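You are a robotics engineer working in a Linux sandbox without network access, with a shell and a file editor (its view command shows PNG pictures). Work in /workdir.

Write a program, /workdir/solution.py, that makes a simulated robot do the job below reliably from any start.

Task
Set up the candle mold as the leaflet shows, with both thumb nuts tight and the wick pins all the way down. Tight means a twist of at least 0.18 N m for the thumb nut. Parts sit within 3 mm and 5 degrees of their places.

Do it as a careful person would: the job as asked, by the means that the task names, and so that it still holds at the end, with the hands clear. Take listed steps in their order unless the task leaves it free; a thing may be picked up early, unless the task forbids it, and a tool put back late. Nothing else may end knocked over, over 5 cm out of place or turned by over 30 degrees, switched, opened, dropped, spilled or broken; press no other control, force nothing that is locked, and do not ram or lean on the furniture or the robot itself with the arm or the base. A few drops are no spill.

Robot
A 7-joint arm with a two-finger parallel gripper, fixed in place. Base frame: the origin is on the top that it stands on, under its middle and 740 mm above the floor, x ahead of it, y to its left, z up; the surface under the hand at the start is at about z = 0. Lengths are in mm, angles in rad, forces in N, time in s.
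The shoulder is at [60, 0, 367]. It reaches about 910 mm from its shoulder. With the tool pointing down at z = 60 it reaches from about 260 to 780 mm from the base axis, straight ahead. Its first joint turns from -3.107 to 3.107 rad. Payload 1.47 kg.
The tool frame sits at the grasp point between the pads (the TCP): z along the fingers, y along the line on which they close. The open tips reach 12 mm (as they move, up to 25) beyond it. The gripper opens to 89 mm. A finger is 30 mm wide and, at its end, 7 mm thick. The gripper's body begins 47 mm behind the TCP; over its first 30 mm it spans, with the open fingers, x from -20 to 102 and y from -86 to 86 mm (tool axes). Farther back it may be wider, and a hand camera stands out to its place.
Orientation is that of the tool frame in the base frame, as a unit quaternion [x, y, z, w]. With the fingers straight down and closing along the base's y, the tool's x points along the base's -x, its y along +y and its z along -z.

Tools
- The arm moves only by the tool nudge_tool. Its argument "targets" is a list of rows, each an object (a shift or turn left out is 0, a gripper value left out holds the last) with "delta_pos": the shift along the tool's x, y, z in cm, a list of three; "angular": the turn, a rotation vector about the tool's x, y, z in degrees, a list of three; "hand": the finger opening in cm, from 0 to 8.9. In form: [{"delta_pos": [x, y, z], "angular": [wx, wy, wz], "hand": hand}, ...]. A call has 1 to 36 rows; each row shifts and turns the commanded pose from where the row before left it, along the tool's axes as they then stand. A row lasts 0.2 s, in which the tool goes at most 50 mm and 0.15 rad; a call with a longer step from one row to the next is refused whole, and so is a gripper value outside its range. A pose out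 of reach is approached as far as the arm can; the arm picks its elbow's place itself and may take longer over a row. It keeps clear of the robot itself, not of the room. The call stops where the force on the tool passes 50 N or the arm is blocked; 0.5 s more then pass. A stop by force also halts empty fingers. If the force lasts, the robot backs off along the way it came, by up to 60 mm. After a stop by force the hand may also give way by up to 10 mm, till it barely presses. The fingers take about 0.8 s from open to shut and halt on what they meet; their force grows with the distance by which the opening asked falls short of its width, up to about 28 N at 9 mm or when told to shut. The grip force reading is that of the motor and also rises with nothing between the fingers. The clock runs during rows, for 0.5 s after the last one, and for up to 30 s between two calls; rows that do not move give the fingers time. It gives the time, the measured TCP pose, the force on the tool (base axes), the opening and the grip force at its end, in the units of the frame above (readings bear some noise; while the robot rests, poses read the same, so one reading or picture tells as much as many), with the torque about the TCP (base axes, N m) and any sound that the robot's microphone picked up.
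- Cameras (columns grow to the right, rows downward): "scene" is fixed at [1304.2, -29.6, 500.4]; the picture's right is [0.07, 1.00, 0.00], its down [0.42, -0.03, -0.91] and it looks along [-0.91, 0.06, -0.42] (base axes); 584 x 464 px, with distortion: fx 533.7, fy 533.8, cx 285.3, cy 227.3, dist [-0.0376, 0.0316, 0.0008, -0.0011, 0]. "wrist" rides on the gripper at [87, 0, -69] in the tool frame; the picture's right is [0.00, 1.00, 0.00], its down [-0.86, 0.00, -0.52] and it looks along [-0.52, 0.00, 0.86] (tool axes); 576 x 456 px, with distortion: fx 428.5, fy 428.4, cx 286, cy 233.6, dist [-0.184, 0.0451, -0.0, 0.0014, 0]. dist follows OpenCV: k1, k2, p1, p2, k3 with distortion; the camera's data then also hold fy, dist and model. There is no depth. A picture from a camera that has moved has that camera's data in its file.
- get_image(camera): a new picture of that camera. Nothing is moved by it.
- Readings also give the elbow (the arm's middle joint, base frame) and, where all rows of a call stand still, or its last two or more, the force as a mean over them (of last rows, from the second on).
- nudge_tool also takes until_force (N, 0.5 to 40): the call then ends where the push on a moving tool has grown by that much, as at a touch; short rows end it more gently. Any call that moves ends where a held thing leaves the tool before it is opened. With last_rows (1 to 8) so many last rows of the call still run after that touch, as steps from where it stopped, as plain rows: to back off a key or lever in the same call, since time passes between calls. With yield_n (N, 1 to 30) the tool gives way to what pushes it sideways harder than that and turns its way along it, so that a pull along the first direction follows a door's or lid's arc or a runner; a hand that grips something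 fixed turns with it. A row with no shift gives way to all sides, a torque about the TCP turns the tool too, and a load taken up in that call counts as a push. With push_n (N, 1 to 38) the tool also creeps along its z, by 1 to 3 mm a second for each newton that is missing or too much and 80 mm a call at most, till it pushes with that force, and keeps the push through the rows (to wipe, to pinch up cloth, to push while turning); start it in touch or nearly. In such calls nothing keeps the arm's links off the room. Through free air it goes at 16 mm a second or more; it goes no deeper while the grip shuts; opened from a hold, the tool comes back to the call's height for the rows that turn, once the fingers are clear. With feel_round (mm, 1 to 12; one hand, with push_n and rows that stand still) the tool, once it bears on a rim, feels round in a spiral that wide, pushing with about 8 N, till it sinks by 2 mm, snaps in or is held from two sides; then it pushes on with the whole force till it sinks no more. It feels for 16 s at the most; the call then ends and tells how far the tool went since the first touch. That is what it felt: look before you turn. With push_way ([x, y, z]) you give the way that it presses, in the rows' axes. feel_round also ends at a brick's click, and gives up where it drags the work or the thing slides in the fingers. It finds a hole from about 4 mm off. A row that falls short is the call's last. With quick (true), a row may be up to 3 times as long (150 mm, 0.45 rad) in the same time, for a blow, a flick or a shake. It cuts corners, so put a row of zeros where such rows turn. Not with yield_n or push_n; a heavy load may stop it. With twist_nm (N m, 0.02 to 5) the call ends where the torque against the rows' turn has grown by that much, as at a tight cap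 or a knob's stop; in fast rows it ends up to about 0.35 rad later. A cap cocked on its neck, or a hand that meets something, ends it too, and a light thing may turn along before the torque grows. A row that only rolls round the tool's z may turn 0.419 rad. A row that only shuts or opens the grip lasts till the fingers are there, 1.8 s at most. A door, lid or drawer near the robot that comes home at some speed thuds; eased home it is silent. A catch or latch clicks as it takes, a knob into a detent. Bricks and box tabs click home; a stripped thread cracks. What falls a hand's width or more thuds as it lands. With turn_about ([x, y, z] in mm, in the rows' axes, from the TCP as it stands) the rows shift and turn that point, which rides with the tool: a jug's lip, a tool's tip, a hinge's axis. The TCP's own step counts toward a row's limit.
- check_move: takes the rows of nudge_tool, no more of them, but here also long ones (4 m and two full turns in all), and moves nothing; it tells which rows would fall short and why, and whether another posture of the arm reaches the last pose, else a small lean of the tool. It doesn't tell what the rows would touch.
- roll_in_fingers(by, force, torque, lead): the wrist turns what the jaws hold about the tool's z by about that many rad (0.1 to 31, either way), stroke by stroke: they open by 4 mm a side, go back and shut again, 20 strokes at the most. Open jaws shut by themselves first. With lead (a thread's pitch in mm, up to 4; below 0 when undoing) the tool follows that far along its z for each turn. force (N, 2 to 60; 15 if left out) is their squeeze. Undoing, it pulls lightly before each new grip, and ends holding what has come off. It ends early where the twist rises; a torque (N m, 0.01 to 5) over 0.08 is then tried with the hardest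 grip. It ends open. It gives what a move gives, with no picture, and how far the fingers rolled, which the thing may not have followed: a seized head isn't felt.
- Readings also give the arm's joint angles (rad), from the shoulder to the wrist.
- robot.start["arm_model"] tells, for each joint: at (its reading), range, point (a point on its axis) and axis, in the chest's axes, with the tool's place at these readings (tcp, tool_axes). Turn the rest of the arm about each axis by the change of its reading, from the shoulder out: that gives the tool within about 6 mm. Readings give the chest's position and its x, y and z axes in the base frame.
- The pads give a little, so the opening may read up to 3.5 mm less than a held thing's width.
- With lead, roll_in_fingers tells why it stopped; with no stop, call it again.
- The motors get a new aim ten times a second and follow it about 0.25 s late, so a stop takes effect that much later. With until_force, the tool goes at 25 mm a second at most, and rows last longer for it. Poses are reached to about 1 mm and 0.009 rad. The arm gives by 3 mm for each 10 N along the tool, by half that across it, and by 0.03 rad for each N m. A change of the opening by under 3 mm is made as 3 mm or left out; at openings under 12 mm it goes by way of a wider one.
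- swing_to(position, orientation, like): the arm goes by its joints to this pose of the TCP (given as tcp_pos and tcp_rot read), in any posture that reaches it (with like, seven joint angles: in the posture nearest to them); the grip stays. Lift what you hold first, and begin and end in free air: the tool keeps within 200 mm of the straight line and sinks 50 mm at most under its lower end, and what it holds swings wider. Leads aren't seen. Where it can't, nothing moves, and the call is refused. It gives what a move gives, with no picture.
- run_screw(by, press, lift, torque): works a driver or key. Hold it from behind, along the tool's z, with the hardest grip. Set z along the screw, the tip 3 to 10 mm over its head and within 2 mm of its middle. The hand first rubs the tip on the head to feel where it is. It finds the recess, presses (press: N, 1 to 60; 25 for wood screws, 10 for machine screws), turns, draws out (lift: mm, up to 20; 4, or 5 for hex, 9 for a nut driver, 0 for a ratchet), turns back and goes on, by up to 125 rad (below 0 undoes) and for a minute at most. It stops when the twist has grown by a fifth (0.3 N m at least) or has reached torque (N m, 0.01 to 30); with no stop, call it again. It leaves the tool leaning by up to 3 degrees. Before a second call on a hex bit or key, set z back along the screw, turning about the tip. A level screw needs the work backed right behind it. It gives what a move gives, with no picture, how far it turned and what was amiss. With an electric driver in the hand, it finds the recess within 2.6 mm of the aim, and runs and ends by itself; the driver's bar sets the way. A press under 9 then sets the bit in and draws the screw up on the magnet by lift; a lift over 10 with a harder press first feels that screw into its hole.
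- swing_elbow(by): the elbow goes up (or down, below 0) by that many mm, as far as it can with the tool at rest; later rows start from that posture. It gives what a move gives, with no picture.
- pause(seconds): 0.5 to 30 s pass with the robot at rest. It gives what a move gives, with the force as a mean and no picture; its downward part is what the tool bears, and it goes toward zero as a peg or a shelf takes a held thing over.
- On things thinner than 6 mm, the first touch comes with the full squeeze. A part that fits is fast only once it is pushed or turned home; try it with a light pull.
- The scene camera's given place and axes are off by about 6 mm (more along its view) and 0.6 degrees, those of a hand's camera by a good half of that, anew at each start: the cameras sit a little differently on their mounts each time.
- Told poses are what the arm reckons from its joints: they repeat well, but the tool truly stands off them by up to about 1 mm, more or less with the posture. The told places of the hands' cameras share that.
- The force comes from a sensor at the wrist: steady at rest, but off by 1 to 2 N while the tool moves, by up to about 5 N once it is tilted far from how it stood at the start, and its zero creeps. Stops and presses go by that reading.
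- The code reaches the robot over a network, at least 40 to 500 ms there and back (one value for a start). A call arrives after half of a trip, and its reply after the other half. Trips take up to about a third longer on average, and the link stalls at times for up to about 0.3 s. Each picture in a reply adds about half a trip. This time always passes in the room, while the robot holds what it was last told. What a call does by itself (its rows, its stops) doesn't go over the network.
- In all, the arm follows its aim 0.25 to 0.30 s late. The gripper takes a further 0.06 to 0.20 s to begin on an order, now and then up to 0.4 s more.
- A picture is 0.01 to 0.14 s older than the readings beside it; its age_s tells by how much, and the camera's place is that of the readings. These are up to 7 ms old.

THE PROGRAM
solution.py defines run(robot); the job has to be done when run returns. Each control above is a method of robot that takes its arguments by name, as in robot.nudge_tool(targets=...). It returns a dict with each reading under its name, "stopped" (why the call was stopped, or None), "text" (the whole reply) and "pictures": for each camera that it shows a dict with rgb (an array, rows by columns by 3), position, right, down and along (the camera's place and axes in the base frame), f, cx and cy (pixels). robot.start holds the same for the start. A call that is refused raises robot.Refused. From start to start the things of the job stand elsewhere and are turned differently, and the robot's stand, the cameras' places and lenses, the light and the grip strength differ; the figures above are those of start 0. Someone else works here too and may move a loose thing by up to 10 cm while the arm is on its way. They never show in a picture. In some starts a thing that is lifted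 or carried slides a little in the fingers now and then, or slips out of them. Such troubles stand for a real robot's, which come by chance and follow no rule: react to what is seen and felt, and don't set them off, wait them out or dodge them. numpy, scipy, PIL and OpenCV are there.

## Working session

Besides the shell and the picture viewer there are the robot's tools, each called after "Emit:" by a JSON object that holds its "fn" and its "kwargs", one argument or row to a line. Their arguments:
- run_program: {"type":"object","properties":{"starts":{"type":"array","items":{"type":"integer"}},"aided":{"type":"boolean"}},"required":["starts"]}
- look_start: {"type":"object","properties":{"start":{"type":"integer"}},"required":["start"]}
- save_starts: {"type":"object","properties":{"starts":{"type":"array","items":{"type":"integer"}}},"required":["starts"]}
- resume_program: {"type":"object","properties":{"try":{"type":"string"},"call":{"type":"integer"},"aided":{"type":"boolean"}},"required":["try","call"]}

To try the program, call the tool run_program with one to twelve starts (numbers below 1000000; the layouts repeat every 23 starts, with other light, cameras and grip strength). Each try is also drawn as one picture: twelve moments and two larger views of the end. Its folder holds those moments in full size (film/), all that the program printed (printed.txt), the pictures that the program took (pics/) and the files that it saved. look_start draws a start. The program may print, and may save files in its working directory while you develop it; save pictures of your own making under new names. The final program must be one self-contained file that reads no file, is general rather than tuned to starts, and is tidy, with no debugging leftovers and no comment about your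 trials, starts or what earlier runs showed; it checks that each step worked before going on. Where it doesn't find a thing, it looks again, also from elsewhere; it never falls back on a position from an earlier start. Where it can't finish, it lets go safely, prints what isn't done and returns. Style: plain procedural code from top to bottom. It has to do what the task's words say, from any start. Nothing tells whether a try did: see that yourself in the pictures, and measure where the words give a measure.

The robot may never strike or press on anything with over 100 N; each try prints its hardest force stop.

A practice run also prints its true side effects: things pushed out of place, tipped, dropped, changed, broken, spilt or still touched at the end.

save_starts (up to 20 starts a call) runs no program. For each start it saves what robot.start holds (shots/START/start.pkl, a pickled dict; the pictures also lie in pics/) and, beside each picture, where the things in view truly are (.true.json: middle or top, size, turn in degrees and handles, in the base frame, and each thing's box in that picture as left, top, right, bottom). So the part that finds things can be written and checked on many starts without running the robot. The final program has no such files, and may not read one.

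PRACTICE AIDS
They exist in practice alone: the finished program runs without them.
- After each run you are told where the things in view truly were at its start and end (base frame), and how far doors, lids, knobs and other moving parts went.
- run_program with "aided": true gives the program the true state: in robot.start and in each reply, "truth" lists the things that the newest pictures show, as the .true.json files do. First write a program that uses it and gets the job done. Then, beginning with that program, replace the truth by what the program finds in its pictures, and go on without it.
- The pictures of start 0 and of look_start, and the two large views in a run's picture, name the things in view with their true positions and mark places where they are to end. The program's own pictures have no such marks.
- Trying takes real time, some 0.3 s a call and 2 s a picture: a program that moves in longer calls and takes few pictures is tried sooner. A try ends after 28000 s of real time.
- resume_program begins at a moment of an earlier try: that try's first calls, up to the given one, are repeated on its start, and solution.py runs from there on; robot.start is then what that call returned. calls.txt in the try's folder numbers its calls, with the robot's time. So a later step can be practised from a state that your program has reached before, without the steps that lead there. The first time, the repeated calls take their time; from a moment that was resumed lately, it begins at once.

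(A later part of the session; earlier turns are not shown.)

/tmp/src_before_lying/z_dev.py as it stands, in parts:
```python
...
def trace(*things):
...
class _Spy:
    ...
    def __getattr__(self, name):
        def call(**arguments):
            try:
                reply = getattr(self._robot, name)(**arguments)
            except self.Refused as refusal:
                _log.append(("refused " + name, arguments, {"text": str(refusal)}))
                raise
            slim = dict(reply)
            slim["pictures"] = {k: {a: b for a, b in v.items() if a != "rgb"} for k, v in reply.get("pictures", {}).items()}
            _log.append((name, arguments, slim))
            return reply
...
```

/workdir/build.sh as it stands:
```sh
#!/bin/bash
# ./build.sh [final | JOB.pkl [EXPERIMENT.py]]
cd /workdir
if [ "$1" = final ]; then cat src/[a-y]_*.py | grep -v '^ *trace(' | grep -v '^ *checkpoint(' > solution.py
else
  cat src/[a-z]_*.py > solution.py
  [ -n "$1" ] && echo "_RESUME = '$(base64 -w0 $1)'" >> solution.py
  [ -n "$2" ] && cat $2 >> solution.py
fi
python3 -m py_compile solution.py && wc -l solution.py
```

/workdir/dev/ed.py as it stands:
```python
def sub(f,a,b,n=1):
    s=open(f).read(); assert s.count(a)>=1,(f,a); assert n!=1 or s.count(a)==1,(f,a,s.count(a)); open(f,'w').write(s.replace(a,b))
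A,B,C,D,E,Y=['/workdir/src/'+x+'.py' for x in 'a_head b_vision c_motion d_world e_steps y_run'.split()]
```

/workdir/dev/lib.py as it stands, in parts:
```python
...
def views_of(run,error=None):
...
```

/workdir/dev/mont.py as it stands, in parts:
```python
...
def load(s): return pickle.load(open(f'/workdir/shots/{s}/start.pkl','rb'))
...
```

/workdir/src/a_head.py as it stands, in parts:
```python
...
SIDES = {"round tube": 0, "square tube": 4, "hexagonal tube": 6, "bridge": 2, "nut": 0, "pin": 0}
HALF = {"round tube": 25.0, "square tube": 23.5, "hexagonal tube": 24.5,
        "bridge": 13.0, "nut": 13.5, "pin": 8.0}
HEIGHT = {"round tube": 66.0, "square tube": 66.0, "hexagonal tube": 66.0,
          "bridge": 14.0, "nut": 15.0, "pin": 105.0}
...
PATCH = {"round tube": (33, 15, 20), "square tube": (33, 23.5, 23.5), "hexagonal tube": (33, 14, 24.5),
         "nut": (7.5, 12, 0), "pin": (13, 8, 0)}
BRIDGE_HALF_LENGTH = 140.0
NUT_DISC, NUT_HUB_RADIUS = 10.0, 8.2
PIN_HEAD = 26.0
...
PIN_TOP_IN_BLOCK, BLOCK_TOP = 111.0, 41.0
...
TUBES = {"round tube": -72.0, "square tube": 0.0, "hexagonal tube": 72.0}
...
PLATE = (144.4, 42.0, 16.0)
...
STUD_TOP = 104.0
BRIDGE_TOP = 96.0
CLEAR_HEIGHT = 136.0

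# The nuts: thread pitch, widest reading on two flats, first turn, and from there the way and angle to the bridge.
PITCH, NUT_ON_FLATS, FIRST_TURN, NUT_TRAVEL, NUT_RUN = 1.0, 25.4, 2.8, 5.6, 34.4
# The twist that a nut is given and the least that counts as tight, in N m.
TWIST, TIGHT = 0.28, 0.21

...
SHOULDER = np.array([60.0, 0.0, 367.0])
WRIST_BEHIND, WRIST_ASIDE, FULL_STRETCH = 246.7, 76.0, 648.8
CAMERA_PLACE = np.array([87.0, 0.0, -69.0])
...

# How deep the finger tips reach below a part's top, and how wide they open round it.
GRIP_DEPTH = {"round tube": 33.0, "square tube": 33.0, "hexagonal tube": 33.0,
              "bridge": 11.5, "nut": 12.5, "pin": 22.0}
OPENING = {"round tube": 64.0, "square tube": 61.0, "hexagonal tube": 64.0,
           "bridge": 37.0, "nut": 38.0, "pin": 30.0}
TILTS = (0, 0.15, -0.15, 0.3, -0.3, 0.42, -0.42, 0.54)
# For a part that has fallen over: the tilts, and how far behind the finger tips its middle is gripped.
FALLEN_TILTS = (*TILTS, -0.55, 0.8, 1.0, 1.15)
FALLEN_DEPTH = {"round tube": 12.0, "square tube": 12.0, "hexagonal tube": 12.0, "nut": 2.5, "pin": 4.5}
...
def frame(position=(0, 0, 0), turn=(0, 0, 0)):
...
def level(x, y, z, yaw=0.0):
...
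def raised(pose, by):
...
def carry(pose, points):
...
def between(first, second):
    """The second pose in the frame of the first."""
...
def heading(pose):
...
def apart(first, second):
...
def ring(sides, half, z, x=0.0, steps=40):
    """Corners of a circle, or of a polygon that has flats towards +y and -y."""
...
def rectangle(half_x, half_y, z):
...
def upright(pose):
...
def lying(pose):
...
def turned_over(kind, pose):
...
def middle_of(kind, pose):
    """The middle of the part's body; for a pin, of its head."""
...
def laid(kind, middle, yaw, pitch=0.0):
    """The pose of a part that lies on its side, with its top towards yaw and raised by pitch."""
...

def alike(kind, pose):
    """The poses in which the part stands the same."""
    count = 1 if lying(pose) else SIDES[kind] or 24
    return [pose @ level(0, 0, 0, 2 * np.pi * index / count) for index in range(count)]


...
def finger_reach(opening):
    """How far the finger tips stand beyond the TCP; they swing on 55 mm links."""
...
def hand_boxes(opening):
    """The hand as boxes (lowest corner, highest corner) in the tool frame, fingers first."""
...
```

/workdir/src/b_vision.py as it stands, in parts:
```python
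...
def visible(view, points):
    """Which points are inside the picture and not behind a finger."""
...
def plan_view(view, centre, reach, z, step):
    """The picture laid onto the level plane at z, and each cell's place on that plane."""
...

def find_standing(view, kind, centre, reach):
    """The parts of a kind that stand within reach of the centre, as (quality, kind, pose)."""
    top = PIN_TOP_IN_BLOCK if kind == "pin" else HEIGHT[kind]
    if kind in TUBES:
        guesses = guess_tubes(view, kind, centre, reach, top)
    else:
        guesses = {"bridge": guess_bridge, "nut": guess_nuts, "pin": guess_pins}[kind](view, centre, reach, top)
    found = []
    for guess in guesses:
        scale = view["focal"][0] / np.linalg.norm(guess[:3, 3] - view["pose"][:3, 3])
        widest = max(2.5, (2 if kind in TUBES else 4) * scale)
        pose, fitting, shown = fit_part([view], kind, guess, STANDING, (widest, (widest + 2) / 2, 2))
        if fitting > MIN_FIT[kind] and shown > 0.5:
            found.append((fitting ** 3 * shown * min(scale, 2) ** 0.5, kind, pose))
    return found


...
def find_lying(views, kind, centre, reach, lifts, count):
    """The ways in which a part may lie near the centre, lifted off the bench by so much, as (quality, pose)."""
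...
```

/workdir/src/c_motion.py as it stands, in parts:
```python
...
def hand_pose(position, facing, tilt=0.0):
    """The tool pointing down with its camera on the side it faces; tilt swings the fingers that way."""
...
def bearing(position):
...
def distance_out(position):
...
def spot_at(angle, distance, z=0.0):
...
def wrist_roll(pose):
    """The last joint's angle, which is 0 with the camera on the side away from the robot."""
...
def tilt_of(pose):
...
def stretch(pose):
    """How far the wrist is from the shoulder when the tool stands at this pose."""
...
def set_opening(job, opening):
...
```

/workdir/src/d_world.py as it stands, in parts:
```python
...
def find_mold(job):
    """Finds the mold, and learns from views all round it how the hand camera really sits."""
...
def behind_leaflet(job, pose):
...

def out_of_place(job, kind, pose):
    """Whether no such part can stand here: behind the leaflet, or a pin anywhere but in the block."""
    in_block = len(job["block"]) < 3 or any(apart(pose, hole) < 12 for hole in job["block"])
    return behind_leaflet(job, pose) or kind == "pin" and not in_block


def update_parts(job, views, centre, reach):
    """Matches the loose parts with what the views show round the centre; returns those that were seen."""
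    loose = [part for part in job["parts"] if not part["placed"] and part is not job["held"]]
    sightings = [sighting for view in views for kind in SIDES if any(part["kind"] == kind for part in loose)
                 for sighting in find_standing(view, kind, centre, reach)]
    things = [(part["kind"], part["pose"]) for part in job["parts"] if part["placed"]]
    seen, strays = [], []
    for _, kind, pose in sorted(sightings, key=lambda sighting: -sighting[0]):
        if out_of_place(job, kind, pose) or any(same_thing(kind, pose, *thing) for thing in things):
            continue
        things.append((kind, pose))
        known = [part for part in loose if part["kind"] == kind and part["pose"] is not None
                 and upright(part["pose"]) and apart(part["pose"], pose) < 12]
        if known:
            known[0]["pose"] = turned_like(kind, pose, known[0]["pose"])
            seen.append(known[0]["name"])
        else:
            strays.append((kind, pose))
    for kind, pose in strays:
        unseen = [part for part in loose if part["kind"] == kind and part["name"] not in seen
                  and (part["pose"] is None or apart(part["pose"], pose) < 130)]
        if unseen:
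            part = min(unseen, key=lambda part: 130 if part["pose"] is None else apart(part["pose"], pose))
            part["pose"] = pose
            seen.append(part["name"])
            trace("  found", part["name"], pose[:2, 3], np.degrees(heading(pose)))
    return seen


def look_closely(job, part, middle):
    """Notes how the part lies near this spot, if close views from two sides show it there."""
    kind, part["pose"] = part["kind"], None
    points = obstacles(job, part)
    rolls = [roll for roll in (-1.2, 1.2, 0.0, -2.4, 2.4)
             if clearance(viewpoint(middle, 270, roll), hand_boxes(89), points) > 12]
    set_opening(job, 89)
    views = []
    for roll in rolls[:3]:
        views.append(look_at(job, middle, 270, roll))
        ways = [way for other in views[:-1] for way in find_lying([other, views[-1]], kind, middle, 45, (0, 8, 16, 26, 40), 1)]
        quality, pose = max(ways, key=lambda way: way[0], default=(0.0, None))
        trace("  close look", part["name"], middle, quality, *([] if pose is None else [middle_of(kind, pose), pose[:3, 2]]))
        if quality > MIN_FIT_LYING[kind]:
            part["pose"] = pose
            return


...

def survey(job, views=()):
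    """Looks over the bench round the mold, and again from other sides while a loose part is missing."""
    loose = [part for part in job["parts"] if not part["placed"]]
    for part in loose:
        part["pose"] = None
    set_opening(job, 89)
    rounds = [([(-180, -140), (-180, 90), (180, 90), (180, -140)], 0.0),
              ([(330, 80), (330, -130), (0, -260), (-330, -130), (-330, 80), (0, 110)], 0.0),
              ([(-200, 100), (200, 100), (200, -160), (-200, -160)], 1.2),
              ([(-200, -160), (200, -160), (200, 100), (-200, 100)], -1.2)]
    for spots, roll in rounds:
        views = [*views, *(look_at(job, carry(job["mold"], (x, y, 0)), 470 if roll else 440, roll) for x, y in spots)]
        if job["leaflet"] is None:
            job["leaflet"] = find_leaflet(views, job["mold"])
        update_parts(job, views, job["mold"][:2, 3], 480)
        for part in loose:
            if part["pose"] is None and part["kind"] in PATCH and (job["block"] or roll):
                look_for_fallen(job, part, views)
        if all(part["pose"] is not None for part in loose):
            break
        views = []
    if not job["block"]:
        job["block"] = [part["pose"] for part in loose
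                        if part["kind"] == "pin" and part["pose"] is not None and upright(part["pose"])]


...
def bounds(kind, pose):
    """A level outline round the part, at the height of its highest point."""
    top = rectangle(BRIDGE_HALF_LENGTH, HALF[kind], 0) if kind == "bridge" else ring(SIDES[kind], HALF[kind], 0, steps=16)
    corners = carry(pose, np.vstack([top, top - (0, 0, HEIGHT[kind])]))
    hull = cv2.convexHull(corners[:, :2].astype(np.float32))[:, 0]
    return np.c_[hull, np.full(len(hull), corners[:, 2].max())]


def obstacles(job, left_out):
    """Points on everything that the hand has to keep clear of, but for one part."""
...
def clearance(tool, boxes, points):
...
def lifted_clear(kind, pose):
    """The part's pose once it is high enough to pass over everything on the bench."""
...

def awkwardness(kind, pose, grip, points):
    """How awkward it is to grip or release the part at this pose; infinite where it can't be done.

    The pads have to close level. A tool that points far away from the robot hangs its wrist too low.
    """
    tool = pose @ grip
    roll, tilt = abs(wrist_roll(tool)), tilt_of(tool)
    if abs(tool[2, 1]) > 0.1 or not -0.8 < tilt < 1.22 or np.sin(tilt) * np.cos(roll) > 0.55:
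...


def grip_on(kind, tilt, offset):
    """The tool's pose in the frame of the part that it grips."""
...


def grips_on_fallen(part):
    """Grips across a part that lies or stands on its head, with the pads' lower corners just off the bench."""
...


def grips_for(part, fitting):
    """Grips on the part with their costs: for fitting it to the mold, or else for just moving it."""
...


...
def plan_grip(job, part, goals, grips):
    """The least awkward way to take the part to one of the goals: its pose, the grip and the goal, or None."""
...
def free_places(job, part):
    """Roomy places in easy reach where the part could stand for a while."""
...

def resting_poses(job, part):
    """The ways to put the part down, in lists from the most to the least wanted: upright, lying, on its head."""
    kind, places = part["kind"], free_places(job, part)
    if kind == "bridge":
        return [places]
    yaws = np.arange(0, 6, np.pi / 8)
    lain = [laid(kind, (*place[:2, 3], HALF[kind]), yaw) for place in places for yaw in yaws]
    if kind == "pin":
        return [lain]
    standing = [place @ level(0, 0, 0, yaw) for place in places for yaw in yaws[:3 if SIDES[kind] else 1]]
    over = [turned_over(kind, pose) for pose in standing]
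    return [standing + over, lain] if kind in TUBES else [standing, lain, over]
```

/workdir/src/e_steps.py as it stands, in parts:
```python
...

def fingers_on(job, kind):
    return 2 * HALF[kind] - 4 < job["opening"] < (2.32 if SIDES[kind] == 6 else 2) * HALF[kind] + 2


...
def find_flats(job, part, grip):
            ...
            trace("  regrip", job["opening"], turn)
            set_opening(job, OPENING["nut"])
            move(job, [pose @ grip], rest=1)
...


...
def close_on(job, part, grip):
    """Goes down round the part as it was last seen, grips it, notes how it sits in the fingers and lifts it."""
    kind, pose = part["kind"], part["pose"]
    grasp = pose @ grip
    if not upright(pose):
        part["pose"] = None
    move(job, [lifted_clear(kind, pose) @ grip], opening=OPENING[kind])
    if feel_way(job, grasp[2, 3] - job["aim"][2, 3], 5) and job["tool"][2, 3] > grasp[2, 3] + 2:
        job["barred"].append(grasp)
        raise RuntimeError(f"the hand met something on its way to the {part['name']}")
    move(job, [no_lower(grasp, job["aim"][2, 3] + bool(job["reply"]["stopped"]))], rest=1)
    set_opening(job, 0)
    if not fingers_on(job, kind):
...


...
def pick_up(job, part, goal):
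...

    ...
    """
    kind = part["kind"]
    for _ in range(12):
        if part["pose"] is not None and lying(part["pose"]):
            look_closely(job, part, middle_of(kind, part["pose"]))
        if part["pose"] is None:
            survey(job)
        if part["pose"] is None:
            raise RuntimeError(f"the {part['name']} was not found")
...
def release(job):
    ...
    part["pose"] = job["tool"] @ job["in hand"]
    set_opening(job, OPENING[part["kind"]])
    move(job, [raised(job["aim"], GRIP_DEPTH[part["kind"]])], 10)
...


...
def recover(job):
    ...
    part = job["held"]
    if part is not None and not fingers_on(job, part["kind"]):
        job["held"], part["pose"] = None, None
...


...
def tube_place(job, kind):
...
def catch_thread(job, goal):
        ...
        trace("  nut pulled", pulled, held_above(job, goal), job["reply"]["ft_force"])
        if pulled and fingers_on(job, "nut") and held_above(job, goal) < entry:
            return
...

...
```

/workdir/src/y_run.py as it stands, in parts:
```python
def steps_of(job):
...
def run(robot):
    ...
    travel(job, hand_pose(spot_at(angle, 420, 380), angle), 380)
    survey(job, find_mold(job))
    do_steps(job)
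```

```bash
cd /workdir && python3 - <<'X'
exec(open('/workdir/dev/ed.py').read())
# ---- constants
sub(A,'''# How deep the finger tips reach below a part's top, and how wide they open round it.''','''# How deep the finger tips reach below a part's top, and how much wider than the part they open.''')
s=open(A).read(); a=s.index('OPENING = {'); b=s.index('TILTS = (')
s=s[:a]+'PLAY = {"round tube": 14.0, "square tube": 14.0, "hexagonal tube": 14.0, "bridge": 11.0, "nut": 11.0, "pin": 14.0}\nNUT_OPENING = 38.0\n'+s[b:]
open(A,'w').write(s)
sub(A,'CLEAR_HEIGHT = 136.0\n','''CLEAR_HEIGHT = 136.0
# Besides the bench, a dropped part may stand on the mold: the height and half width of each such floor.
FLOORS = {"nut": ((PLATE[2], PLATE[1]), (BRIDGE_TOP, 13.0)), "bridge": ((82.0, 40.0), (STUD_TOP, 15.0))}
# After so many seconds the search for a lost part is given up.
PATIENCE = 2600.0
''')
sub(A,'FALLEN_TILTS = (*TILTS, -0.55, 0.8, 1.0, 1.15)','FALLEN_TILTS = (-0.55, *TILTS, 0.8, 1.0, 1.15)')
sub(A,'''def alike(kind, pose):''','''def corners_of(kind):
    top = rectangle(BRIDGE_HALF_LENGTH, HALF[kind], 0) if kind == "bridge" else ring(SIDES[kind], HALF[kind], 0, steps=16)
    return np.vstack([top, top - (0, 0, HEIGHT[kind])])


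def width_in(kind, grip):
    """The part's width between the pads; the grip is the tool's pose in the part's frame."""
    return np.ptp(corners_of(kind) @ grip[:3, 1])


def alike(kind, pose):''')

# ---- vision
sub(B,'''def find_standing(view, kind, centre, reach):
    """The parts of a kind that stand within reach of the centre, as (quality, kind, pose)."""
    top = PIN_TOP_IN_BLOCK if kind == "pin" else HEIGHT[kind]
''','''def find_standing(view, kind, centre, reach, floor):
    """The parts of a kind that stand at the floor's height within reach of the centre, as (quality, kind, pose)."""
    top = PIN_TOP_IN_BLOCK if kind == "pin" else floor + HEIGHT[kind]
''')

# ---- world
s=open(D).read(); a=s.index('def out_of_place('); b=s.index('    things = [(part["kind"], part["pose"]) for part in job["parts"] if part["placed"]]')
s=s[:a]+'''def sightings_of(job, kind, views, centre, reach):
    """What the views show of a kind where it can stand: not behind the leaflet, and pins only in their block."""
    found = [sighting for view in views for sighting in find_standing(view, kind, centre, reach, 0.0)]
    if kind == "pin" and len(job["block"]) == 3:
        found = [sighting for sighting in found if any(apart(sighting[2], hole) < 12 for hole in job["block"])]
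    astray = any(part["kind"] == kind and not part["placed"] and (part["pose"] is None or part["pose"][2, 3] > 25)
                 for part in job["parts"])
    for floor, half_width in FLOORS.get(kind, ()) if astray and job["block"] else ():
        found += [sighting for view in views for sighting in find_standing(view, kind, job["mold"][:2, 3], 150, floor)
                  if (abs(between(job["mold"], sighting[2])[:2, 3]) < (PLATE[0], half_width)).all()]
    return [sighting for sighting in found if not behind_leaflet(job, sighting[2])]


def update_parts(job, views, centre, reach):
    """Matches the loose parts with what the views show round the centre; returns those that were seen."""
    loose = [part for part in job["parts"] if not part["placed"] and part is not job["held"]]
    sightings = [sighting for kind in SIDES if any(part["kind"] == kind for part in loose)
                 for sighting in sightings_of(job, kind, views, centre, reach)]
'''+s[b:]
s=s.replace('if out_of_place(job, kind, pose) or any(same_thing','if any(same_thing')
s=s.replace('''        ways = [way for other in views[:-1] for way in find_lying([other, views[-1]], kind, middle, 45, (0, 8, 16, 26, 40), 1)]
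''','''        ways = [way for other in views[:-1] for way in find_lying([other, views[-1]], kind, middle, 45, LIFTS, 1)]
''')
s=s.replace('''        trace("  close look", part["name"],''','''        trace("  close look", len(views), part["name"],''')
a=s.index('def survey('); b=s.index('    rounds = [')
s=s[:a]+'''def survey(job, wanted, views=()):
    """Looks over the bench round the mold, and again from other sides while a wanted part is missing."""
    set_opening(job, 89)
'''+s[b:]
s=s.replace('''        for part in loose:
            if part["pose"] is None and part["kind"] in PATCH''','''        for part in wanted:
            if part["pose"] is None and part["kind"] in PATCH''')
s=s.replace('''        if all(part["pose"] is not None for part in loose):
            break''','''        if all(part["pose"] is not None for part in wanted):
            break''')
s=s.replace('''        job["block"] = [part["pose"] for part in loose
''','''        job["block"] = [part["pose"] for part in wanted
''')
a=s.index('    top = rectangle(BRIDGE_HALF_LENGTH, HALF[kind], 0) if kind == "bridge"'); b=s.index('    hull = cv2.convexHull(corners[:, :2]')
s=s[:a]+'    corners = carry(pose, corners_of(kind))\n'+s[b:]
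a=s.index('def awkwardness('); b=s.index('def grip_on(')
s=s[:a]+'''def wrist_clearance(tool, points):
    """The room round the wrist, which hangs low behind a tool that is tilted far."""
    along, outward = tool[:3, 2], spot_at(bearing(tool[:3, 3]), 1.0) - SHOULDER * (1, 1, 0)
    aside = outward - along * (outward @ along)
    wrist = tool[:3, 3] - WRIST_BEHIND * along - WRIST_ASIDE * aside / np.linalg.norm(aside)
    return np.linalg.norm(points - wrist, axis=1).min() - WRIST_RADIUS


def awkwardness(kind, pose, grip, points):
    """How awkward it is to grip or release the part at this pose; infinite where it can't be done."""
    tool = pose @ grip
    roll, tilt = abs(wrist_roll(tool)), tilt_of(tool)
    outward, steep = np.sin(tilt) * np.cos(roll), max(0, tilt - 0.6)
    if abs(tool[2, 1]) > 0.3 or not -0.8 < tilt < 1.22 or outward > 0.73 or roll > (2.2 if steep else 2.85):
        return np.inf
    stretches = [stretch(step @ grip) for step in np.linspace(pose, lifted_clear(kind, pose), 4)]
    near, far, width = min(stretches), max(stretches), width_in(kind, grip)
    if far > FULL_STRETCH - 4 or near < 172 or width + PLAY[kind] > 89:
        return np.inf
    boxes = np.vstack([hand_boxes(width)[:2], hand_boxes(width + PLAY[kind])])
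    heights = tool[2, 3] + (boxes * tool[2, :3]).min(axis=1).sum(axis=1)
    room = min(clearance(tool, boxes, points), heights[6:].min() - 3, wrist_clearance(tool, points) if steep else 20)
    if room < 1.5 or heights.min() < -5:
        return np.inf
    return (0.3 * max(0, 10 - room) + 0.3 * max(0, -heights.min()) + 0.05 * max(0, far - 625)
            + 0.03 * max(0, 230 - near) + 0.15 * roll + max(0, roll - 2.2) + 4 * steep * (1 + abs(outward)))


'''+s[b:]
a=s.index('def grips_on_fallen('); b=s.index('def grips_for(')
s=s[:a]+'''def grip_on_fallen(kind, pose, turn, tilt, lean=0.0):
    """A grip on a part that lies or stands on its head, with the pads' lowest corner just off the bench.

    Unturned, the hand closes across the part with its camera towards the part's top.
    """
    middle = middle_of(kind, pose)
    room = middle[2] - 1.3 - (HALF[kind] + PLAY[kind] / 2 + 7) * abs(np.sin(lean))
    depth = min(FALLEN_DEPTH[kind], room)
    shift = np.clip(15 - (room - depth * np.cos(tilt)) / (abs(np.sin(tilt)) + 1e-6), -4, 12) * np.sign(tilt)
    facing = turn + (np.arctan2(pose[1, 2], pose[0, 2]) if lying(pose) else 0.0)
    grip = between(pose, hand_pose(middle, facing, tilt) @ frame(turn=(lean, 0, 0)))
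    return grip @ frame((shift, 0, depth - finger_reach(width_in(kind, grip))))


'''+s[b:]
s=s.replace('''    kind = part["kind"]
    if not upright(part["pose"]):
        return grips_on_fallen(part) if kind == "pin" or not fitting else []
''','''    kind, pose = part["kind"], part["pose"]
    if not upright(pose):
        ways = [(turn, tilt, 0.0) for turn in (0, np.pi) for tilt in FALLEN_TILTS]
        if kind == "pin":
            ways += [(turn, 0.0, lean) for turn in (0, np.pi) for lean in (-0.25, 0.25)]
        elif lying(pose):
            ways += [(turn, tilt, 0.0) for turn in (-np.pi / 2, np.pi / 2) for tilt in FALLEN_TILTS]
        return [(abs(tilt) + abs(np.sin(turn)) + 12 * abs(lean), grip_on_fallen(kind, pose, turn, tilt, lean))
                for turn, tilt, lean in ways if kind == "pin" or not fitting]
''')
a=s.index('def resting_poses(')
s=s[:a]+'''def resting_poses(job, part):
    """The ways to put the part down, in lists from the most to the least wanted.

    These are: upright, lying so that it can be stood up from there, and on its head.
    """
    kind, places, points = part["kind"], free_places(job, part), obstacles(job, part)
    if kind == "bridge":
        return [places]
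    yaws = np.arange(0, 6, np.pi / 8)
    lain = [laid(kind, (*place[:2, 3], HALF[kind]), yaw) for place in places for yaw in yaws]
    lain = [pose for pose in lain if awkwardness(kind, pose, grip_on_fallen(kind, pose, 0, FALLEN_TILTS[0]), points) < 1.2]
    if kind == "pin":
        return [lain]
    standing = [place @ level(0, 0, 0, yaw) for place in places for yaw in yaws[:3 if SIDES[kind] else 1]]
    over = [turned_over(kind, pose) for pose in standing]
    return [standing + over, lain] if kind in TUBES else [standing, lain, over]
'''
open(D,'w').write(s)
sub(A,'WRIST_BEHIND, WRIST_ASIDE, FULL_STRETCH = 246.7, 76.0, 648.8','WRIST_BEHIND, WRIST_ASIDE, WRIST_RADIUS, FULL_STRETCH = 246.7, 76.0, 60.0, 648.8')
sub(A,'BRIDGE_HALF_LENGTH = 140.0\n','LIFTS = (0, 8, 16, 26, 40)\nBRIDGE_HALF_LENGTH = 140.0\n')

# ---- steps
s=open(E).read()
s=s.replace('''def fingers_on(job, kind):
    return 2 * HALF[kind] - 4 < job["opening"] < (2.32 if SIDES[kind] == 6 else 2) * HALF[kind] + 2
''','''def holding(job):
    return 0.8 * job["width"] - 2 < job["opening"] < job["width"] + 2.5
''')
s=s.replace('OPENING["nut"]','NUT_OPENING')
s=s.replace('''    grasp = pose @ grip
    if not upright''','''    grasp, job["width"] = pose @ grip, width_in(kind, grip)
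    if not upright''')
s=s.replace('opening=OPENING[kind])','opening=job["width"] + PLAY[kind])')
s=s.replace('fingers_on(job, kind)','holding(job)').replace('fingers_on(job, part["kind"])','holding(job)').replace('fingers_on(job, "nut")','holding(job)')
s=s.replace('set_opening(job, OPENING[part["kind"]])','set_opening(job, job["width"] + PLAY[part["kind"]])')
s=s.replace('''    for _ in range(12):
        if part["pose"] is not None and lying''','''    for _ in range(10):
        if job["reply"]["time_s"] > PATIENCE:
            break
        if part["pose"] is not None and lying''')
s=s.replace('            survey(job)\n','            survey(job, [part])\n')
open(E,'w').write(s)
sub(Y,'survey(job, find_mold(job))','survey(job, parts, find_mold(job))')
sub('/workdir/src/z_dev.py','''        def call(**arguments):
''','''        def call(**arguments):
            if len(_log) > 1000:
                raise KeyError("call budget")
''')
X
cat > dev/t23.py <<'E'
from lib import *
import lib, multiprocessing as mp
lib.trace=lambda *a:None
def job_at(run,step):
    for f in glob.glob(run+'/job_*.pkl'):
        c,n,j=pickle.load(open(f,'rb'))
        if n==step: return j
def chain(job,part,goal):
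    kind=part['kind']; log=[]
    for n in range(6):
        plan=plan_grip(job,part,[raised(goal,15*lying(part['pose']))],grips_for(part,True))
        if plan: return log+['ok']
        for places in resting_poses(job,part):
            plan=plan or plan_grip(job,part,places,grips_for(part,False))
        if not plan: return log+['STUCK']
        place=plan[2]; part['pose']=turned_over(kind,place) if kind in TUBES and place[2,2]<-.8 else place
        log.append('L' if lying(place) else 'U' if upright(part['pose']) else 'I')
    return log+['LOOP']
def case(a):
    run,step,seed,inv=a; rng=np.random.default_rng(seed); job=job_at(run,step)
    if job is None: return None
    st=steps_of(job)[step]; part=st[2]; kind=part['kind']
    goal=tube_place(job,kind) if kind in TUBES else job['mold']@level(st[3],0,116.6 if kind=='nut' else 122)
    pts=obstacles(job,part); 
    for _ in range(200):
        u=rng.random()**1.5; c=part['pose'][:2,3]*(1-u)+goal[:2,3]*u+rng.normal(0,45,2)
        pose=turned_over(kind,level(*c,15)) if inv else laid(kind,(*c,HALF[kind]),rng.uniform(0,6.28))
        hull=bounds(kind,pose)[:,:2].astype(np.float32); low=pts[pts[:,2]<(12 if kind=='pin' else 40)]; low=low[np.linalg.norm(low[:,:2]-c,axis=1)<120]
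        m=abs(between(job['mold'],level(*c,0))[:2,3])
        if (m<(144,42)).all() or behind_leaflet(job,pose) or any(np.linalg.norm(c-b[:2,3])<32 for b in job['block']): continue
        if not any(cv2.pointPolygonTest(hull,(float(p[0]),float(p[1])),True)>0 for p in low): break
    part['pose']=pose; t=time.time(); r=chain(job,part,goal)
    return kind+(' inv' if inv else ''),''.join(r),distance_out(c),time.time()-t,a,between(job['mold'],pose)
if __name__=='__main__':
    runs=sorted(glob.glob('runs/020*'))+sorted(glob.glob('runs/018*'))[:8]
    A=[(r,s,k+7*s+100*i,inv) for i,r in enumerate(runs) for s,inv in ((1,0),(2,0),(3,0),(5,0),(6,1),(8,0),(9,0),(10,0)) for k in range(2) if len(sys.argv)<2 or str(s) in sys.argv[1:]]
    R=[r for r in mp.Pool(os.cpu_count()).map(case,A) if r]
    import collections
    for k in sorted({r[0] for r in R}): print(k,collections.Counter(r[1] for r in R if r[0]==k).most_common(),'max cpu',round(max(r[3] for r in R if r[0]==k)))
    pickle.dump(R,open('/tmp/t23.pkl','wb'))
E
nproc; ./build.sh; OMP_NUM_THREADS=1 OPENBLAS_NUM_THREADS=1 timeout 560 python3 dev/t23.py
```

```text
2
1661 solution.pymultiprocessing.pool.RemoteTraceback: 
"""
Traceback (most recent call last):
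  File "/workdir/dev/t23.py", line 26, in case
    u=rng.random()**1.5; c=part['pose'][:2,3]*(1-u)+goal[:2,3]*u+rng.normal(0,45,2)
                           ~~~~~~~~~~~~^^^^^^
TypeError: 'NoneType' object is not subscriptable
"""

The above exception was the direct cause of the following exception:

Traceback (most recent call last):
  File "/workdir/dev/t23.py", line 37, in <module>
    R=[r for r in mp.Pool(os.cpu_count()).map(case,A) if r]
                  ~~~~~~~~~~~~~~~~~~~~~~~~~~~^^^^^^^^
TypeError: 'NoneType' object is not subscriptable
```

```bash
cd /workdir && sed -i "s/    st=steps_of(job)\[step\]; part=st\[2\]; kind=part\['kind'\]/    st=steps_of(job)[step]; part=st[2]; kind=part['kind']\n    if part['pose'] is None: return None/" dev/t23.py && time OMP_NUM_THREADS=1 OPENBLAS_NUM_THREADS=1 timeout 560 python3 dev/t23.py
```

```text
hexagonal tube [('Uok', 24), ('LUok', 14)] max cpu 1
nut [('LUok', 21), ('Uok', 16), ('STUCK', 1)] max cpu 1
nut inv [('LUok', 26), ('ILUok', 7), ('IIIILULOOP', 3), ('IIILUok', 1), ('STUCK', 1)] max cpu 9
pin [('Lok', 49), ('STUCK', 39), ('ok', 10), ('LLLLLLLOOP', 8)] max cpu 3
round tube [('Uok', 22), ('LUok', 16), ('STUCK', 2)] max cpu 1
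square tube [('Uok', 23), ('LUok', 15), ('STUCK', 2)] max cpu 1
real	2m1.637s
user	3m55.061s
sys	0m2.124s
```

```bash
cd /workdir && python3 - <<'E'
import pickle,numpy as np
np.set_printoptions(suppress=True,precision=2,linewidth=200)
R=pickle.load(open('/tmp/t23.pkl','rb'))
for k,r,d,t,a,p in R:
    if ('STUCK' in r or 'LOOP' in r or 'III' in r): print(k,r[:6],round(d),a[0][5:],a[1],(p[:2,3]-(13 if k=='pin' else 0)*p[:2,2]).round(),round(np.degrees(np.arctan2(p[1,2],p[0,2]))),end=' | ')
j=pickle.load(open(sorted(__import__('glob').glob('/workdir/runs/020_start9/job_*'))[-1],'rb'))[2]
print([ (np.linalg.inv(j['mold'])@b)[:2,3] for b in j['block']])
E
```

```text
square tube STUCK 373 020_start11 2 [-193.   90.] 124 | pin STUCK 758 020_start11 10 [399.  26.] 104 | pin STUCK 698 020_start11 10 [350. -12.] 147 | pin STUCK 211 020_start15 8 [371. -18.] -118 | pin STUCK 259 020_start15 8 [308. -11.] 160 | pin STUCK 397 020_start15 9 [167.  30.] 120 | pin LLLLLL 386 020_start15 10 [189.  45.] -33 | pin STUCK 504 020_start15 10 [ 11. -63.] 140 | pin STUCK 481 020_start21 8 [35. 61.] -129 | pin STUCK 700 020_start21 9 [275.  95.] 12 | pin STUCK 670 020_start22 8 [242.  88.] 23 | pin STUCK 491 020_start22 8 [117. -65.] 142 | pin STUCK 685 020_start22 10 [301.  -5.] 33 | pin STUCK 292 020_start24 9 [232. -18.] -45 | pin STUCK 486 020_start24 9 [39. 65.] -163 | pin LLLLLL 381 020_start24 10 [312. 117.] -5 | pin LLLLLL 286 020_start24 10 [257.  -8.] 102 | round tube STUCK 871 020_start27 1 [-369.   30.] -91 | round tube STUCK 647 020_start27 1 [-198.  -36.] 145 | pin STUCK 387 020_start27 8 [248.  97.] -177 | pin STUCK 335 020_start27 10 [351.  88.] -144 | pin LLLLLL 277 020_start27 10 [219. -82.] -135 | nut inv IIIILU 570 020_start29 6 [155.  63.] 0 | nut inv IIIILU 667 020_start29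 6 [179. 180.] 0 | pin STUCK 576 020_start29 8 [187.  29.] 104 | nut inv IIILUo 551 020_start30 6 [116. 105.] 90 | pin STUCK 525 020_start30 8 [111.  53.] -7 | pin STUCK 614 020_start30 9 [10. 59.] -89 | pin LLLLLL 413 020_start30 10 [194. -25.] -96 | pin LLLLLL 489 020_start30 10 [ 90. -67.] 88 | pin STUCK 512 020_start33 8 [177.  16.] -52 | nut inv STUCK 741 020_start36 6 [293.  92.] 0 | pin STUCK 610 020_start36 10 [177.  32.] -43 | pin STUCK 623 020_start9 8 [207.  85.] -142 | pin STUCK 686 020_start9 9 [271.  89.] -107 | pin STUCK 726 020_start9 10 [330.  -0.] 118 | pin STUCK 510 018_start0 8 [98. 59.] -17 | pin STUCK 604 018_start0 9 [205.  14.] -62 | pin STUCK 663 018_start0 10 [249.  86.] -147 | pin STUCK 365 018_start1 9 [279.  93.] -37 | pin STUCK 472 018_start1 9 [57. 68.] -170 | pin LLLLLL 368 018_start1 10 [314. 108.] -164 | pin LLLLLL 248 018_start1 10 [274. -39.] 19 | pin STUCK 502 018_start10 10 [176.  -9.] 75 | pin STUCK 587 018_start11 8 [200.  32.] 102 | pin STUCK 581 018_start11 9 [208.   7.] 147 | pin STUCK 701 018_start11 10 [350.  -6.] 64 | pin STUCK 574 018_start11 10 [193.  19.] 76 | pin STUCK 336 018_start12 10 [213.   6.] 157 | pin STUCK 355 018_start12 10 [176.  -7.] -102 | nut STUCK 565 018_start17 5 [166.  45.] 103 | nut inv IIIILU 585 018_start17 6 [177.  59.] 0 | pin STUCK 645 018_start17 8 [230.  88.] -34 | pin STUCK 479 018_start17 9 [129. -60.] 47 | pin STUCK 593 018_start17 10 [232. -11.] 175 | square tube STUCK 798 018_start18 2 [-234.    9.] -136 | pin STUCK 838 018_start19 9 [302. 179.] 152 | [array([247.13,  40.63]), array([299.13,  39.95]), array([353.03,  41.07])]
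```

```bash
cd /workdir && cat > dev/t24.py <<'E'
from lib import *
V=views_of('runs/020_start29'); mold=pickle.load(open('runs/020_start29/cal.pkl','rb'))[0]
c=carry(mold,(299,40,0)); ims=[]
good=sorted([v for v in V if v['call']>346 and visible(v,np.array([carry(mold,(x,40,41)) for x in (210,390)])).all()],key=lambda v:np.linalg.norm(v['pose'][:2,3]-c[:2]))[:2]
for v in good:
    p,cells=plan_view(v,c,120,41,0.4); p=np.clip(p,0,255).astype(np.uint8)[::-1,:,::-1].copy()
    for k in range(0,601,25): cv2.line(p,(k,295),(k,305),(255,0,0)); cv2.line(p,(295,k),(305,k),(255,0,0))
    ims.append(p)
cv2.imwrite('view/z.png',np.hstack(ims)); print(np.degrees(heading(mold)))
E
python3 dev/t24.py
```

```text
-0.033856277917917885
```

View /workdir/view/z.png

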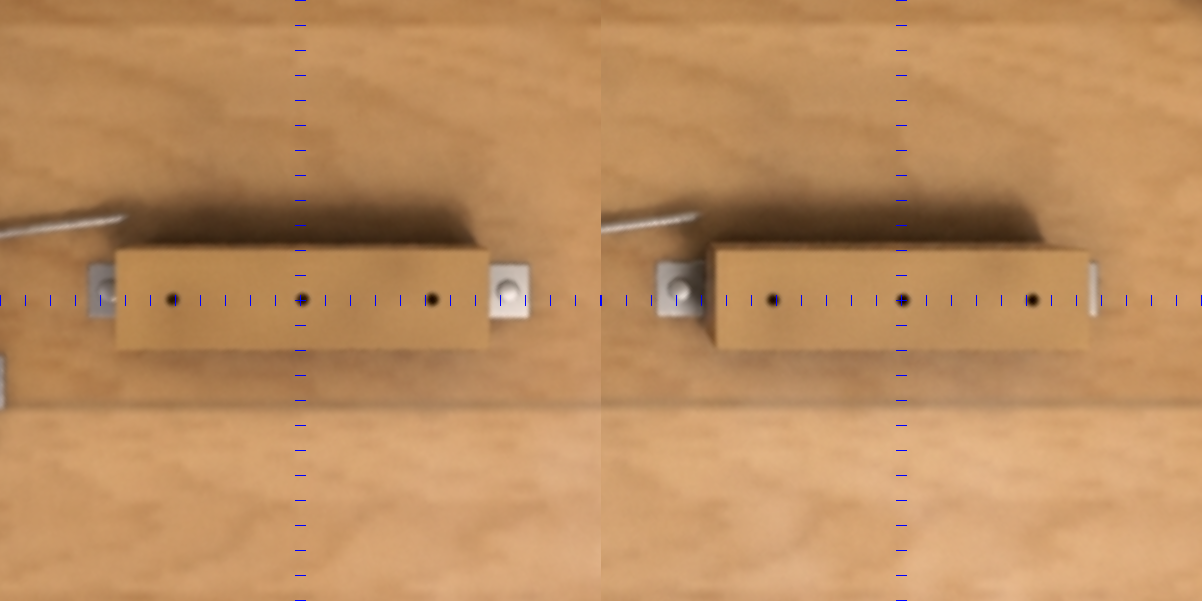

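```bash
cd /workdir && wc -l src/*.py && cat build.sh && cat src/a_head.py
```

```text
  212 src/a_head.py
  414 src/b_vision.py
  168 src/c_motion.py
  339 src/d_world.py
  413 src/e_steps.py
   50 src/y_run.py
   65 src/z_dev.py
 1661 total
#!/bin/bash
# ./build.sh [final | JOB.pkl [EXPERIMENT.py]]
cd /workdir
if [ "$1" = final ]; then cat src/[a-y]_*.py | grep -v '^ *trace(' | grep -v '^ *checkpoint(' > solution.py
else
  cat src/[a-z]_*.py > solution.py
  [ -n "$1" ] && echo "_RESUME = '$(base64 -w0 $1)'" >> solution.py
  [ -n "$2" ] && cat $2 >> solution.py
fi
python3 -m py_compile solution.py && wc -l solution.py
"""Sets up the candle mold: three tubes, the wick bridge, two thumb nuts, three wick pins.

Lengths are in mm and angles in rad. A pose is a 4 x 4 matrix. A part's frame lies in
the middle of its top with z up; the mold's frame lies on the bench under the square
plug, with x towards the hexagonal plug.
"""
import itertools
import re

import cv2
import numpy as np
from scipy.ndimage import gaussian_filter1d, maximum_filter
from scipy.optimize import least_squares
from scipy.spatial.transform import Rotation

# The parts: number of sides (0 if round), half width between the fingers, height.
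SIDES = {"round tube": 0, "square tube": 4, "hexagonal tube": 6, "bridge": 2, "nut": 0, "pin": 0}
HALF = {"round tube": 25.0, "square tube": 23.5, "hexagonal tube": 24.5,
        "bridge": 13.0, "nut": 13.5, "pin": 8.0}
HEIGHT = {"round tube": 66.0, "square tube": 66.0, "hexagonal tube": 66.0,
          "bridge": 14.0, "nut": 15.0, "pin": 105.0}
TUBE_WALL = 2.55
# What shows from above of a part that lies: half length and half width of a patch, and its height over the axis.
PATCH = {"round tube": (33, 15, 20), "square tube": (33, 23.5, 23.5), "hexagonal tube": (33, 14, 24.5),
         "nut": (7.5, 12, 0), "pin": (13, 8, 0)}
LIFTS = (0, 8, 16, 26, 40)
BRIDGE_HALF_LENGTH = 140.0
NUT_DISC, NUT_HUB_RADIUS = 10.0, 8.2
PIN_HEAD = 26.0
PIN_PROFILE = ((5.6, 0.0), (8.0, -4.0), (8.0, -22.0), (4.5, -26.0))
PIN_SHAFT_GLINT = 1.3
PIN_TOP_IN_BLOCK, BLOCK_TOP = 111.0, 41.0

# The mold.
TUBES = {"round tube": -72.0, "square tube": 0.0, "hexagonal tube": 72.0}
STUDS = (-125.0, 125.0)
BRIDGE_HOLES = {-125.0: 3.4, -72.0: 2.3, 0.0: 2.3, 72.0: 2.3, 125.0: 3.4}
PLATE = (144.4, 42.0, 16.0)
PLUG_TOP = 29.2
STUD_TOP = 104.0
BRIDGE_TOP = 96.0
CLEAR_HEIGHT = 136.0
# Besides the bench, a dropped part may stand on the mold: the height and half width of each such floor.
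FLOORS = {"nut": ((PLATE[2], PLATE[1]), (BRIDGE_TOP, 13.0)), "bridge": ((82.0, 40.0), (STUD_TOP, 15.0))}
# After so many seconds the search for a lost part is given up.
PATIENCE = 2600.0

# The nuts: thread pitch, widest reading on two flats, first turn, and from there the way and angle to the bridge.
PITCH, NUT_ON_FLATS, FIRST_TURN, NUT_TRAVEL, NUT_RUN = 1.0, 25.4, 2.8, 5.6, 34.4
# The twist that a nut is given and the least that counts as tight, in N m.
TWIST, TIGHT = 0.28, 0.21

# The robot.
SHOULDER = np.array([60.0, 0.0, 367.0])
WRIST_BEHIND, WRIST_ASIDE, WRIST_RADIUS, FULL_STRETCH = 246.7, 76.0, 60.0, 648.8
CAMERA_PLACE = np.array([87.0, 0.0, -69.0])
CAMERA_SLANT = 0.543
STAND = np.array([[135, 212, 100], [-135, 212, 100], [-135, -140, 100], [135, -140, 100]], float)

# How deep the finger tips reach below a part's top, and how much wider than the part they open.
GRIP_DEPTH = {"round tube": 33.0, "square tube": 33.0, "hexagonal tube": 33.0,
              "bridge": 11.5, "nut": 12.5, "pin": 22.0}
PLAY = {"round tube": 14.0, "square tube": 14.0, "hexagonal tube": 14.0, "bridge": 11.0, "nut": 11.0, "pin": 14.0}
NUT_OPENING = 38.0
TILTS = (0, 0.15, -0.15, 0.3, -0.3, 0.42, -0.42, 0.54)
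# For a part that has fallen over: the tilts, and how far behind the finger tips its middle is gripped.
FALLEN_TILTS = (-0.55, *TILTS, 0.8, 1.0, 1.15)
FALLEN_DEPTH = {"round tube": 12.0, "square tube": 12.0, "hexagonal tube": 12.0, "nut": 2.5, "pin": 4.5}
SEARCH = ((0, 0), (1, 0), (-1, 0), (0, 1), (0, -1), (2, 0), (-2, 0), (1, 1), (-1, -1), (1, -1), (-1, 1))
PIN_SEARCH = [(2.5 * x, y) for y in (0, 2.2, -2.2) for x in (0, 1, -1, 2, -2, 3, -3)]

# Pictures are balanced so that the bench has this colour. The weights of red, green
# and blue below make a feature that falls from the inside of an outline to its outside.
BENCH_COLOUR = np.array([200.0, 150.0, 100.0])
RED = (1.0, -1.0, 0.0)
BLUE = (-1.0, 0.0, 1.0)
GREY = (-0.5, 0.0, 1.0)
YELLOW = (0.4, 0.4, -1.3)
HOLLOW = (0.0, -0.3, -0.7)
HOLE = (-0.3, -0.7, 0.0)
ANY_COLOUR = None

# How far a fit may take a part from its guessed pose: shifts, then turns, in its own axes.
STANDING = np.array([30.0, 30.0, 0.01, 1e-4, 1e-4, 0.5])
CLOSE_BY = np.array([30.0, 30.0, 1.5, 1e-4, 1e-4, 0.5])
GRIPPED = np.array([3.0, 3.0, 0.2, 1e-4, 1e-4, 0.02])
ON_STUD = np.array([0.5, 0.5, 8.0, 1e-4, 1e-4, 1e-4])
LYING = np.array([8.0, 30.0, 30.0, 0.5, 0.2, 0.02])
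SLID = np.array([8.0, 1.0, 8.0, 0.002, 0.1, 0.002])
MIN_FIT = {"round tube": 0.76, "square tube": 0.7, "hexagonal tube": 0.76, "bridge": 0.55, "nut": 0.7, "pin": 0.62}
MIN_FIT_LYING = {"round tube": 0.62, "square tube": 0.62, "hexagonal tube": 0.62, "nut": 0.55, "pin": 0.42}


# ---------------------------------------------------------------- geometry

def frame(position=(0, 0, 0), turn=(0, 0, 0)):
    pose = np.eye(4)
    pose[:3, :3] = Rotation.from_rotvec(turn).as_matrix()
    pose[:3, 3] = position
    return pose


def level(x, y, z, yaw=0.0):
    return frame((x, y, z), (0, 0, yaw))


def raised(pose, by):
    return frame((0, 0, by)) @ pose


def carry(pose, points):
    return np.asarray(points, float) @ pose[:3, :3].T + pose[:3, 3]


def between(first, second):
    """The second pose in the frame of the first."""
    return np.linalg.inv(first) @ second


def turn_of(pose):
    return Rotation.from_matrix(pose[:3, :3]).as_rotvec()


def heading(pose):
    return np.arctan2(-pose[0, 1], pose[1, 1])


def wrapped(angle, period=2 * np.pi):
    return (angle + period / 2) % period - period / 2


def apart(first, second):
    return np.linalg.norm(first[:2, 3] - second[:2, 3])


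def ring(sides, half, z, x=0.0, steps=40):
    """Corners of a circle, or of a polygon that has flats towards +y and -y."""
    count = sides or steps
    radius = half / np.cos(np.pi / count) if sides else half
    angles = np.pi / 2 + (np.arange(count) + 0.5) * 2 * np.pi / count
    return np.c_[x + radius * np.cos(angles), radius * np.sin(angles), np.full(count, z)]


def rectangle(half_x, half_y, z):
    return np.array([[half_x, half_y, z], [-half_x, half_y, z],
                     [-half_x, -half_y, z], [half_x, -half_y, z]])


def upright(pose):
    return pose[2, 2] > 0.8


def lying(pose):
    return abs(pose[2, 2]) <= 0.8


def turned_over(kind, pose):
    return pose @ frame((0, 0, -HEIGHT[kind]), (0, np.pi, 0))


def middle_of(kind, pose):
    """The middle of the part's body; for a pin, of its head."""
    return carry(pose, (0, 0, -(PIN_HEAD if kind == "pin" else HEIGHT[kind]) / 2))


def laid(kind, middle, yaw, pitch=0.0):
    """The pose of a part that lies on its side, with its top towards yaw and raised by pitch."""
    centred = level(*-middle_of(kind, np.eye(4)), np.pi / 6 if SIDES[kind] == 6 else 0.0)
    return level(*middle, yaw) @ frame(turn=(0, np.pi / 2 - pitch, 0)) @ centred


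def corners_of(kind):
    top = rectangle(BRIDGE_HALF_LENGTH, HALF[kind], 0) if kind == "bridge" else ring(SIDES[kind], HALF[kind], 0, steps=16)
    return np.vstack([top, top - (0, 0, HEIGHT[kind])])


def width_in(kind, grip):
    """The part's width between the pads; the grip is the tool's pose in the part's frame."""
    return np.ptp(corners_of(kind) @ grip[:3, 1])


def alike(kind, pose):
    """The poses in which the part stands the same."""
    count = 1 if lying(pose) else SIDES[kind] or 24
    return [pose @ level(0, 0, 0, 2 * np.pi * index / count) for index in range(count)]


def turned_like(kind, pose, other):
    """Of the poses in which the part stands the same, the one that is turned most like the other."""
    turn = heading(between(pose, other))
    return pose @ level(0, 0, 0, turn - wrapped(turn, 2 * np.pi / SIDES[kind]) if SIDES[kind] else turn)


def finger_reach(opening):
    """How far the finger tips stand beyond the TCP; they swing on 55 mm links."""
    return np.sqrt(55.0 ** 2 - (opening / 2 - 9.0) ** 2) - 30.0


def hand_boxes(opening):
    """The hand as boxes (lowest corner, highest corner) in the tool frame, fingers first."""
    tip, inner = finger_reach(opening), opening / 2
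    knuckle, bend = 53.5 - 0.11 * opening, 59 + 0.1 * opening
    boxes = []
    for half_x, thickness, far, near in ((15, 7.5, 0, 13), (15, 16, 13, 46), (18, 0.56 * knuckle, 46, 53),
                                         (18, 0.82 * knuckle, 53, bend), (15, knuckle, bend, 105)):
        boxes.append([[-half_x, inner, tip - near], [half_x, inner + thickness, tip - far]])
        boxes.append([[-half_x, -inner - thickness, tip - near], [half_x, -inner, tip - far]])
    boxes += [[[-24, -53, -77], [24, 53, -47]], [[-40, -53, -150], [40, 53, -77]],
              [[-48, -55, -300], [48, 55, -150]], [[66, -18, -100], [112, 18, -47]],
              [[24, -8, -135], [90, 8, -80]]]
    return np.array(boxes, float)
```

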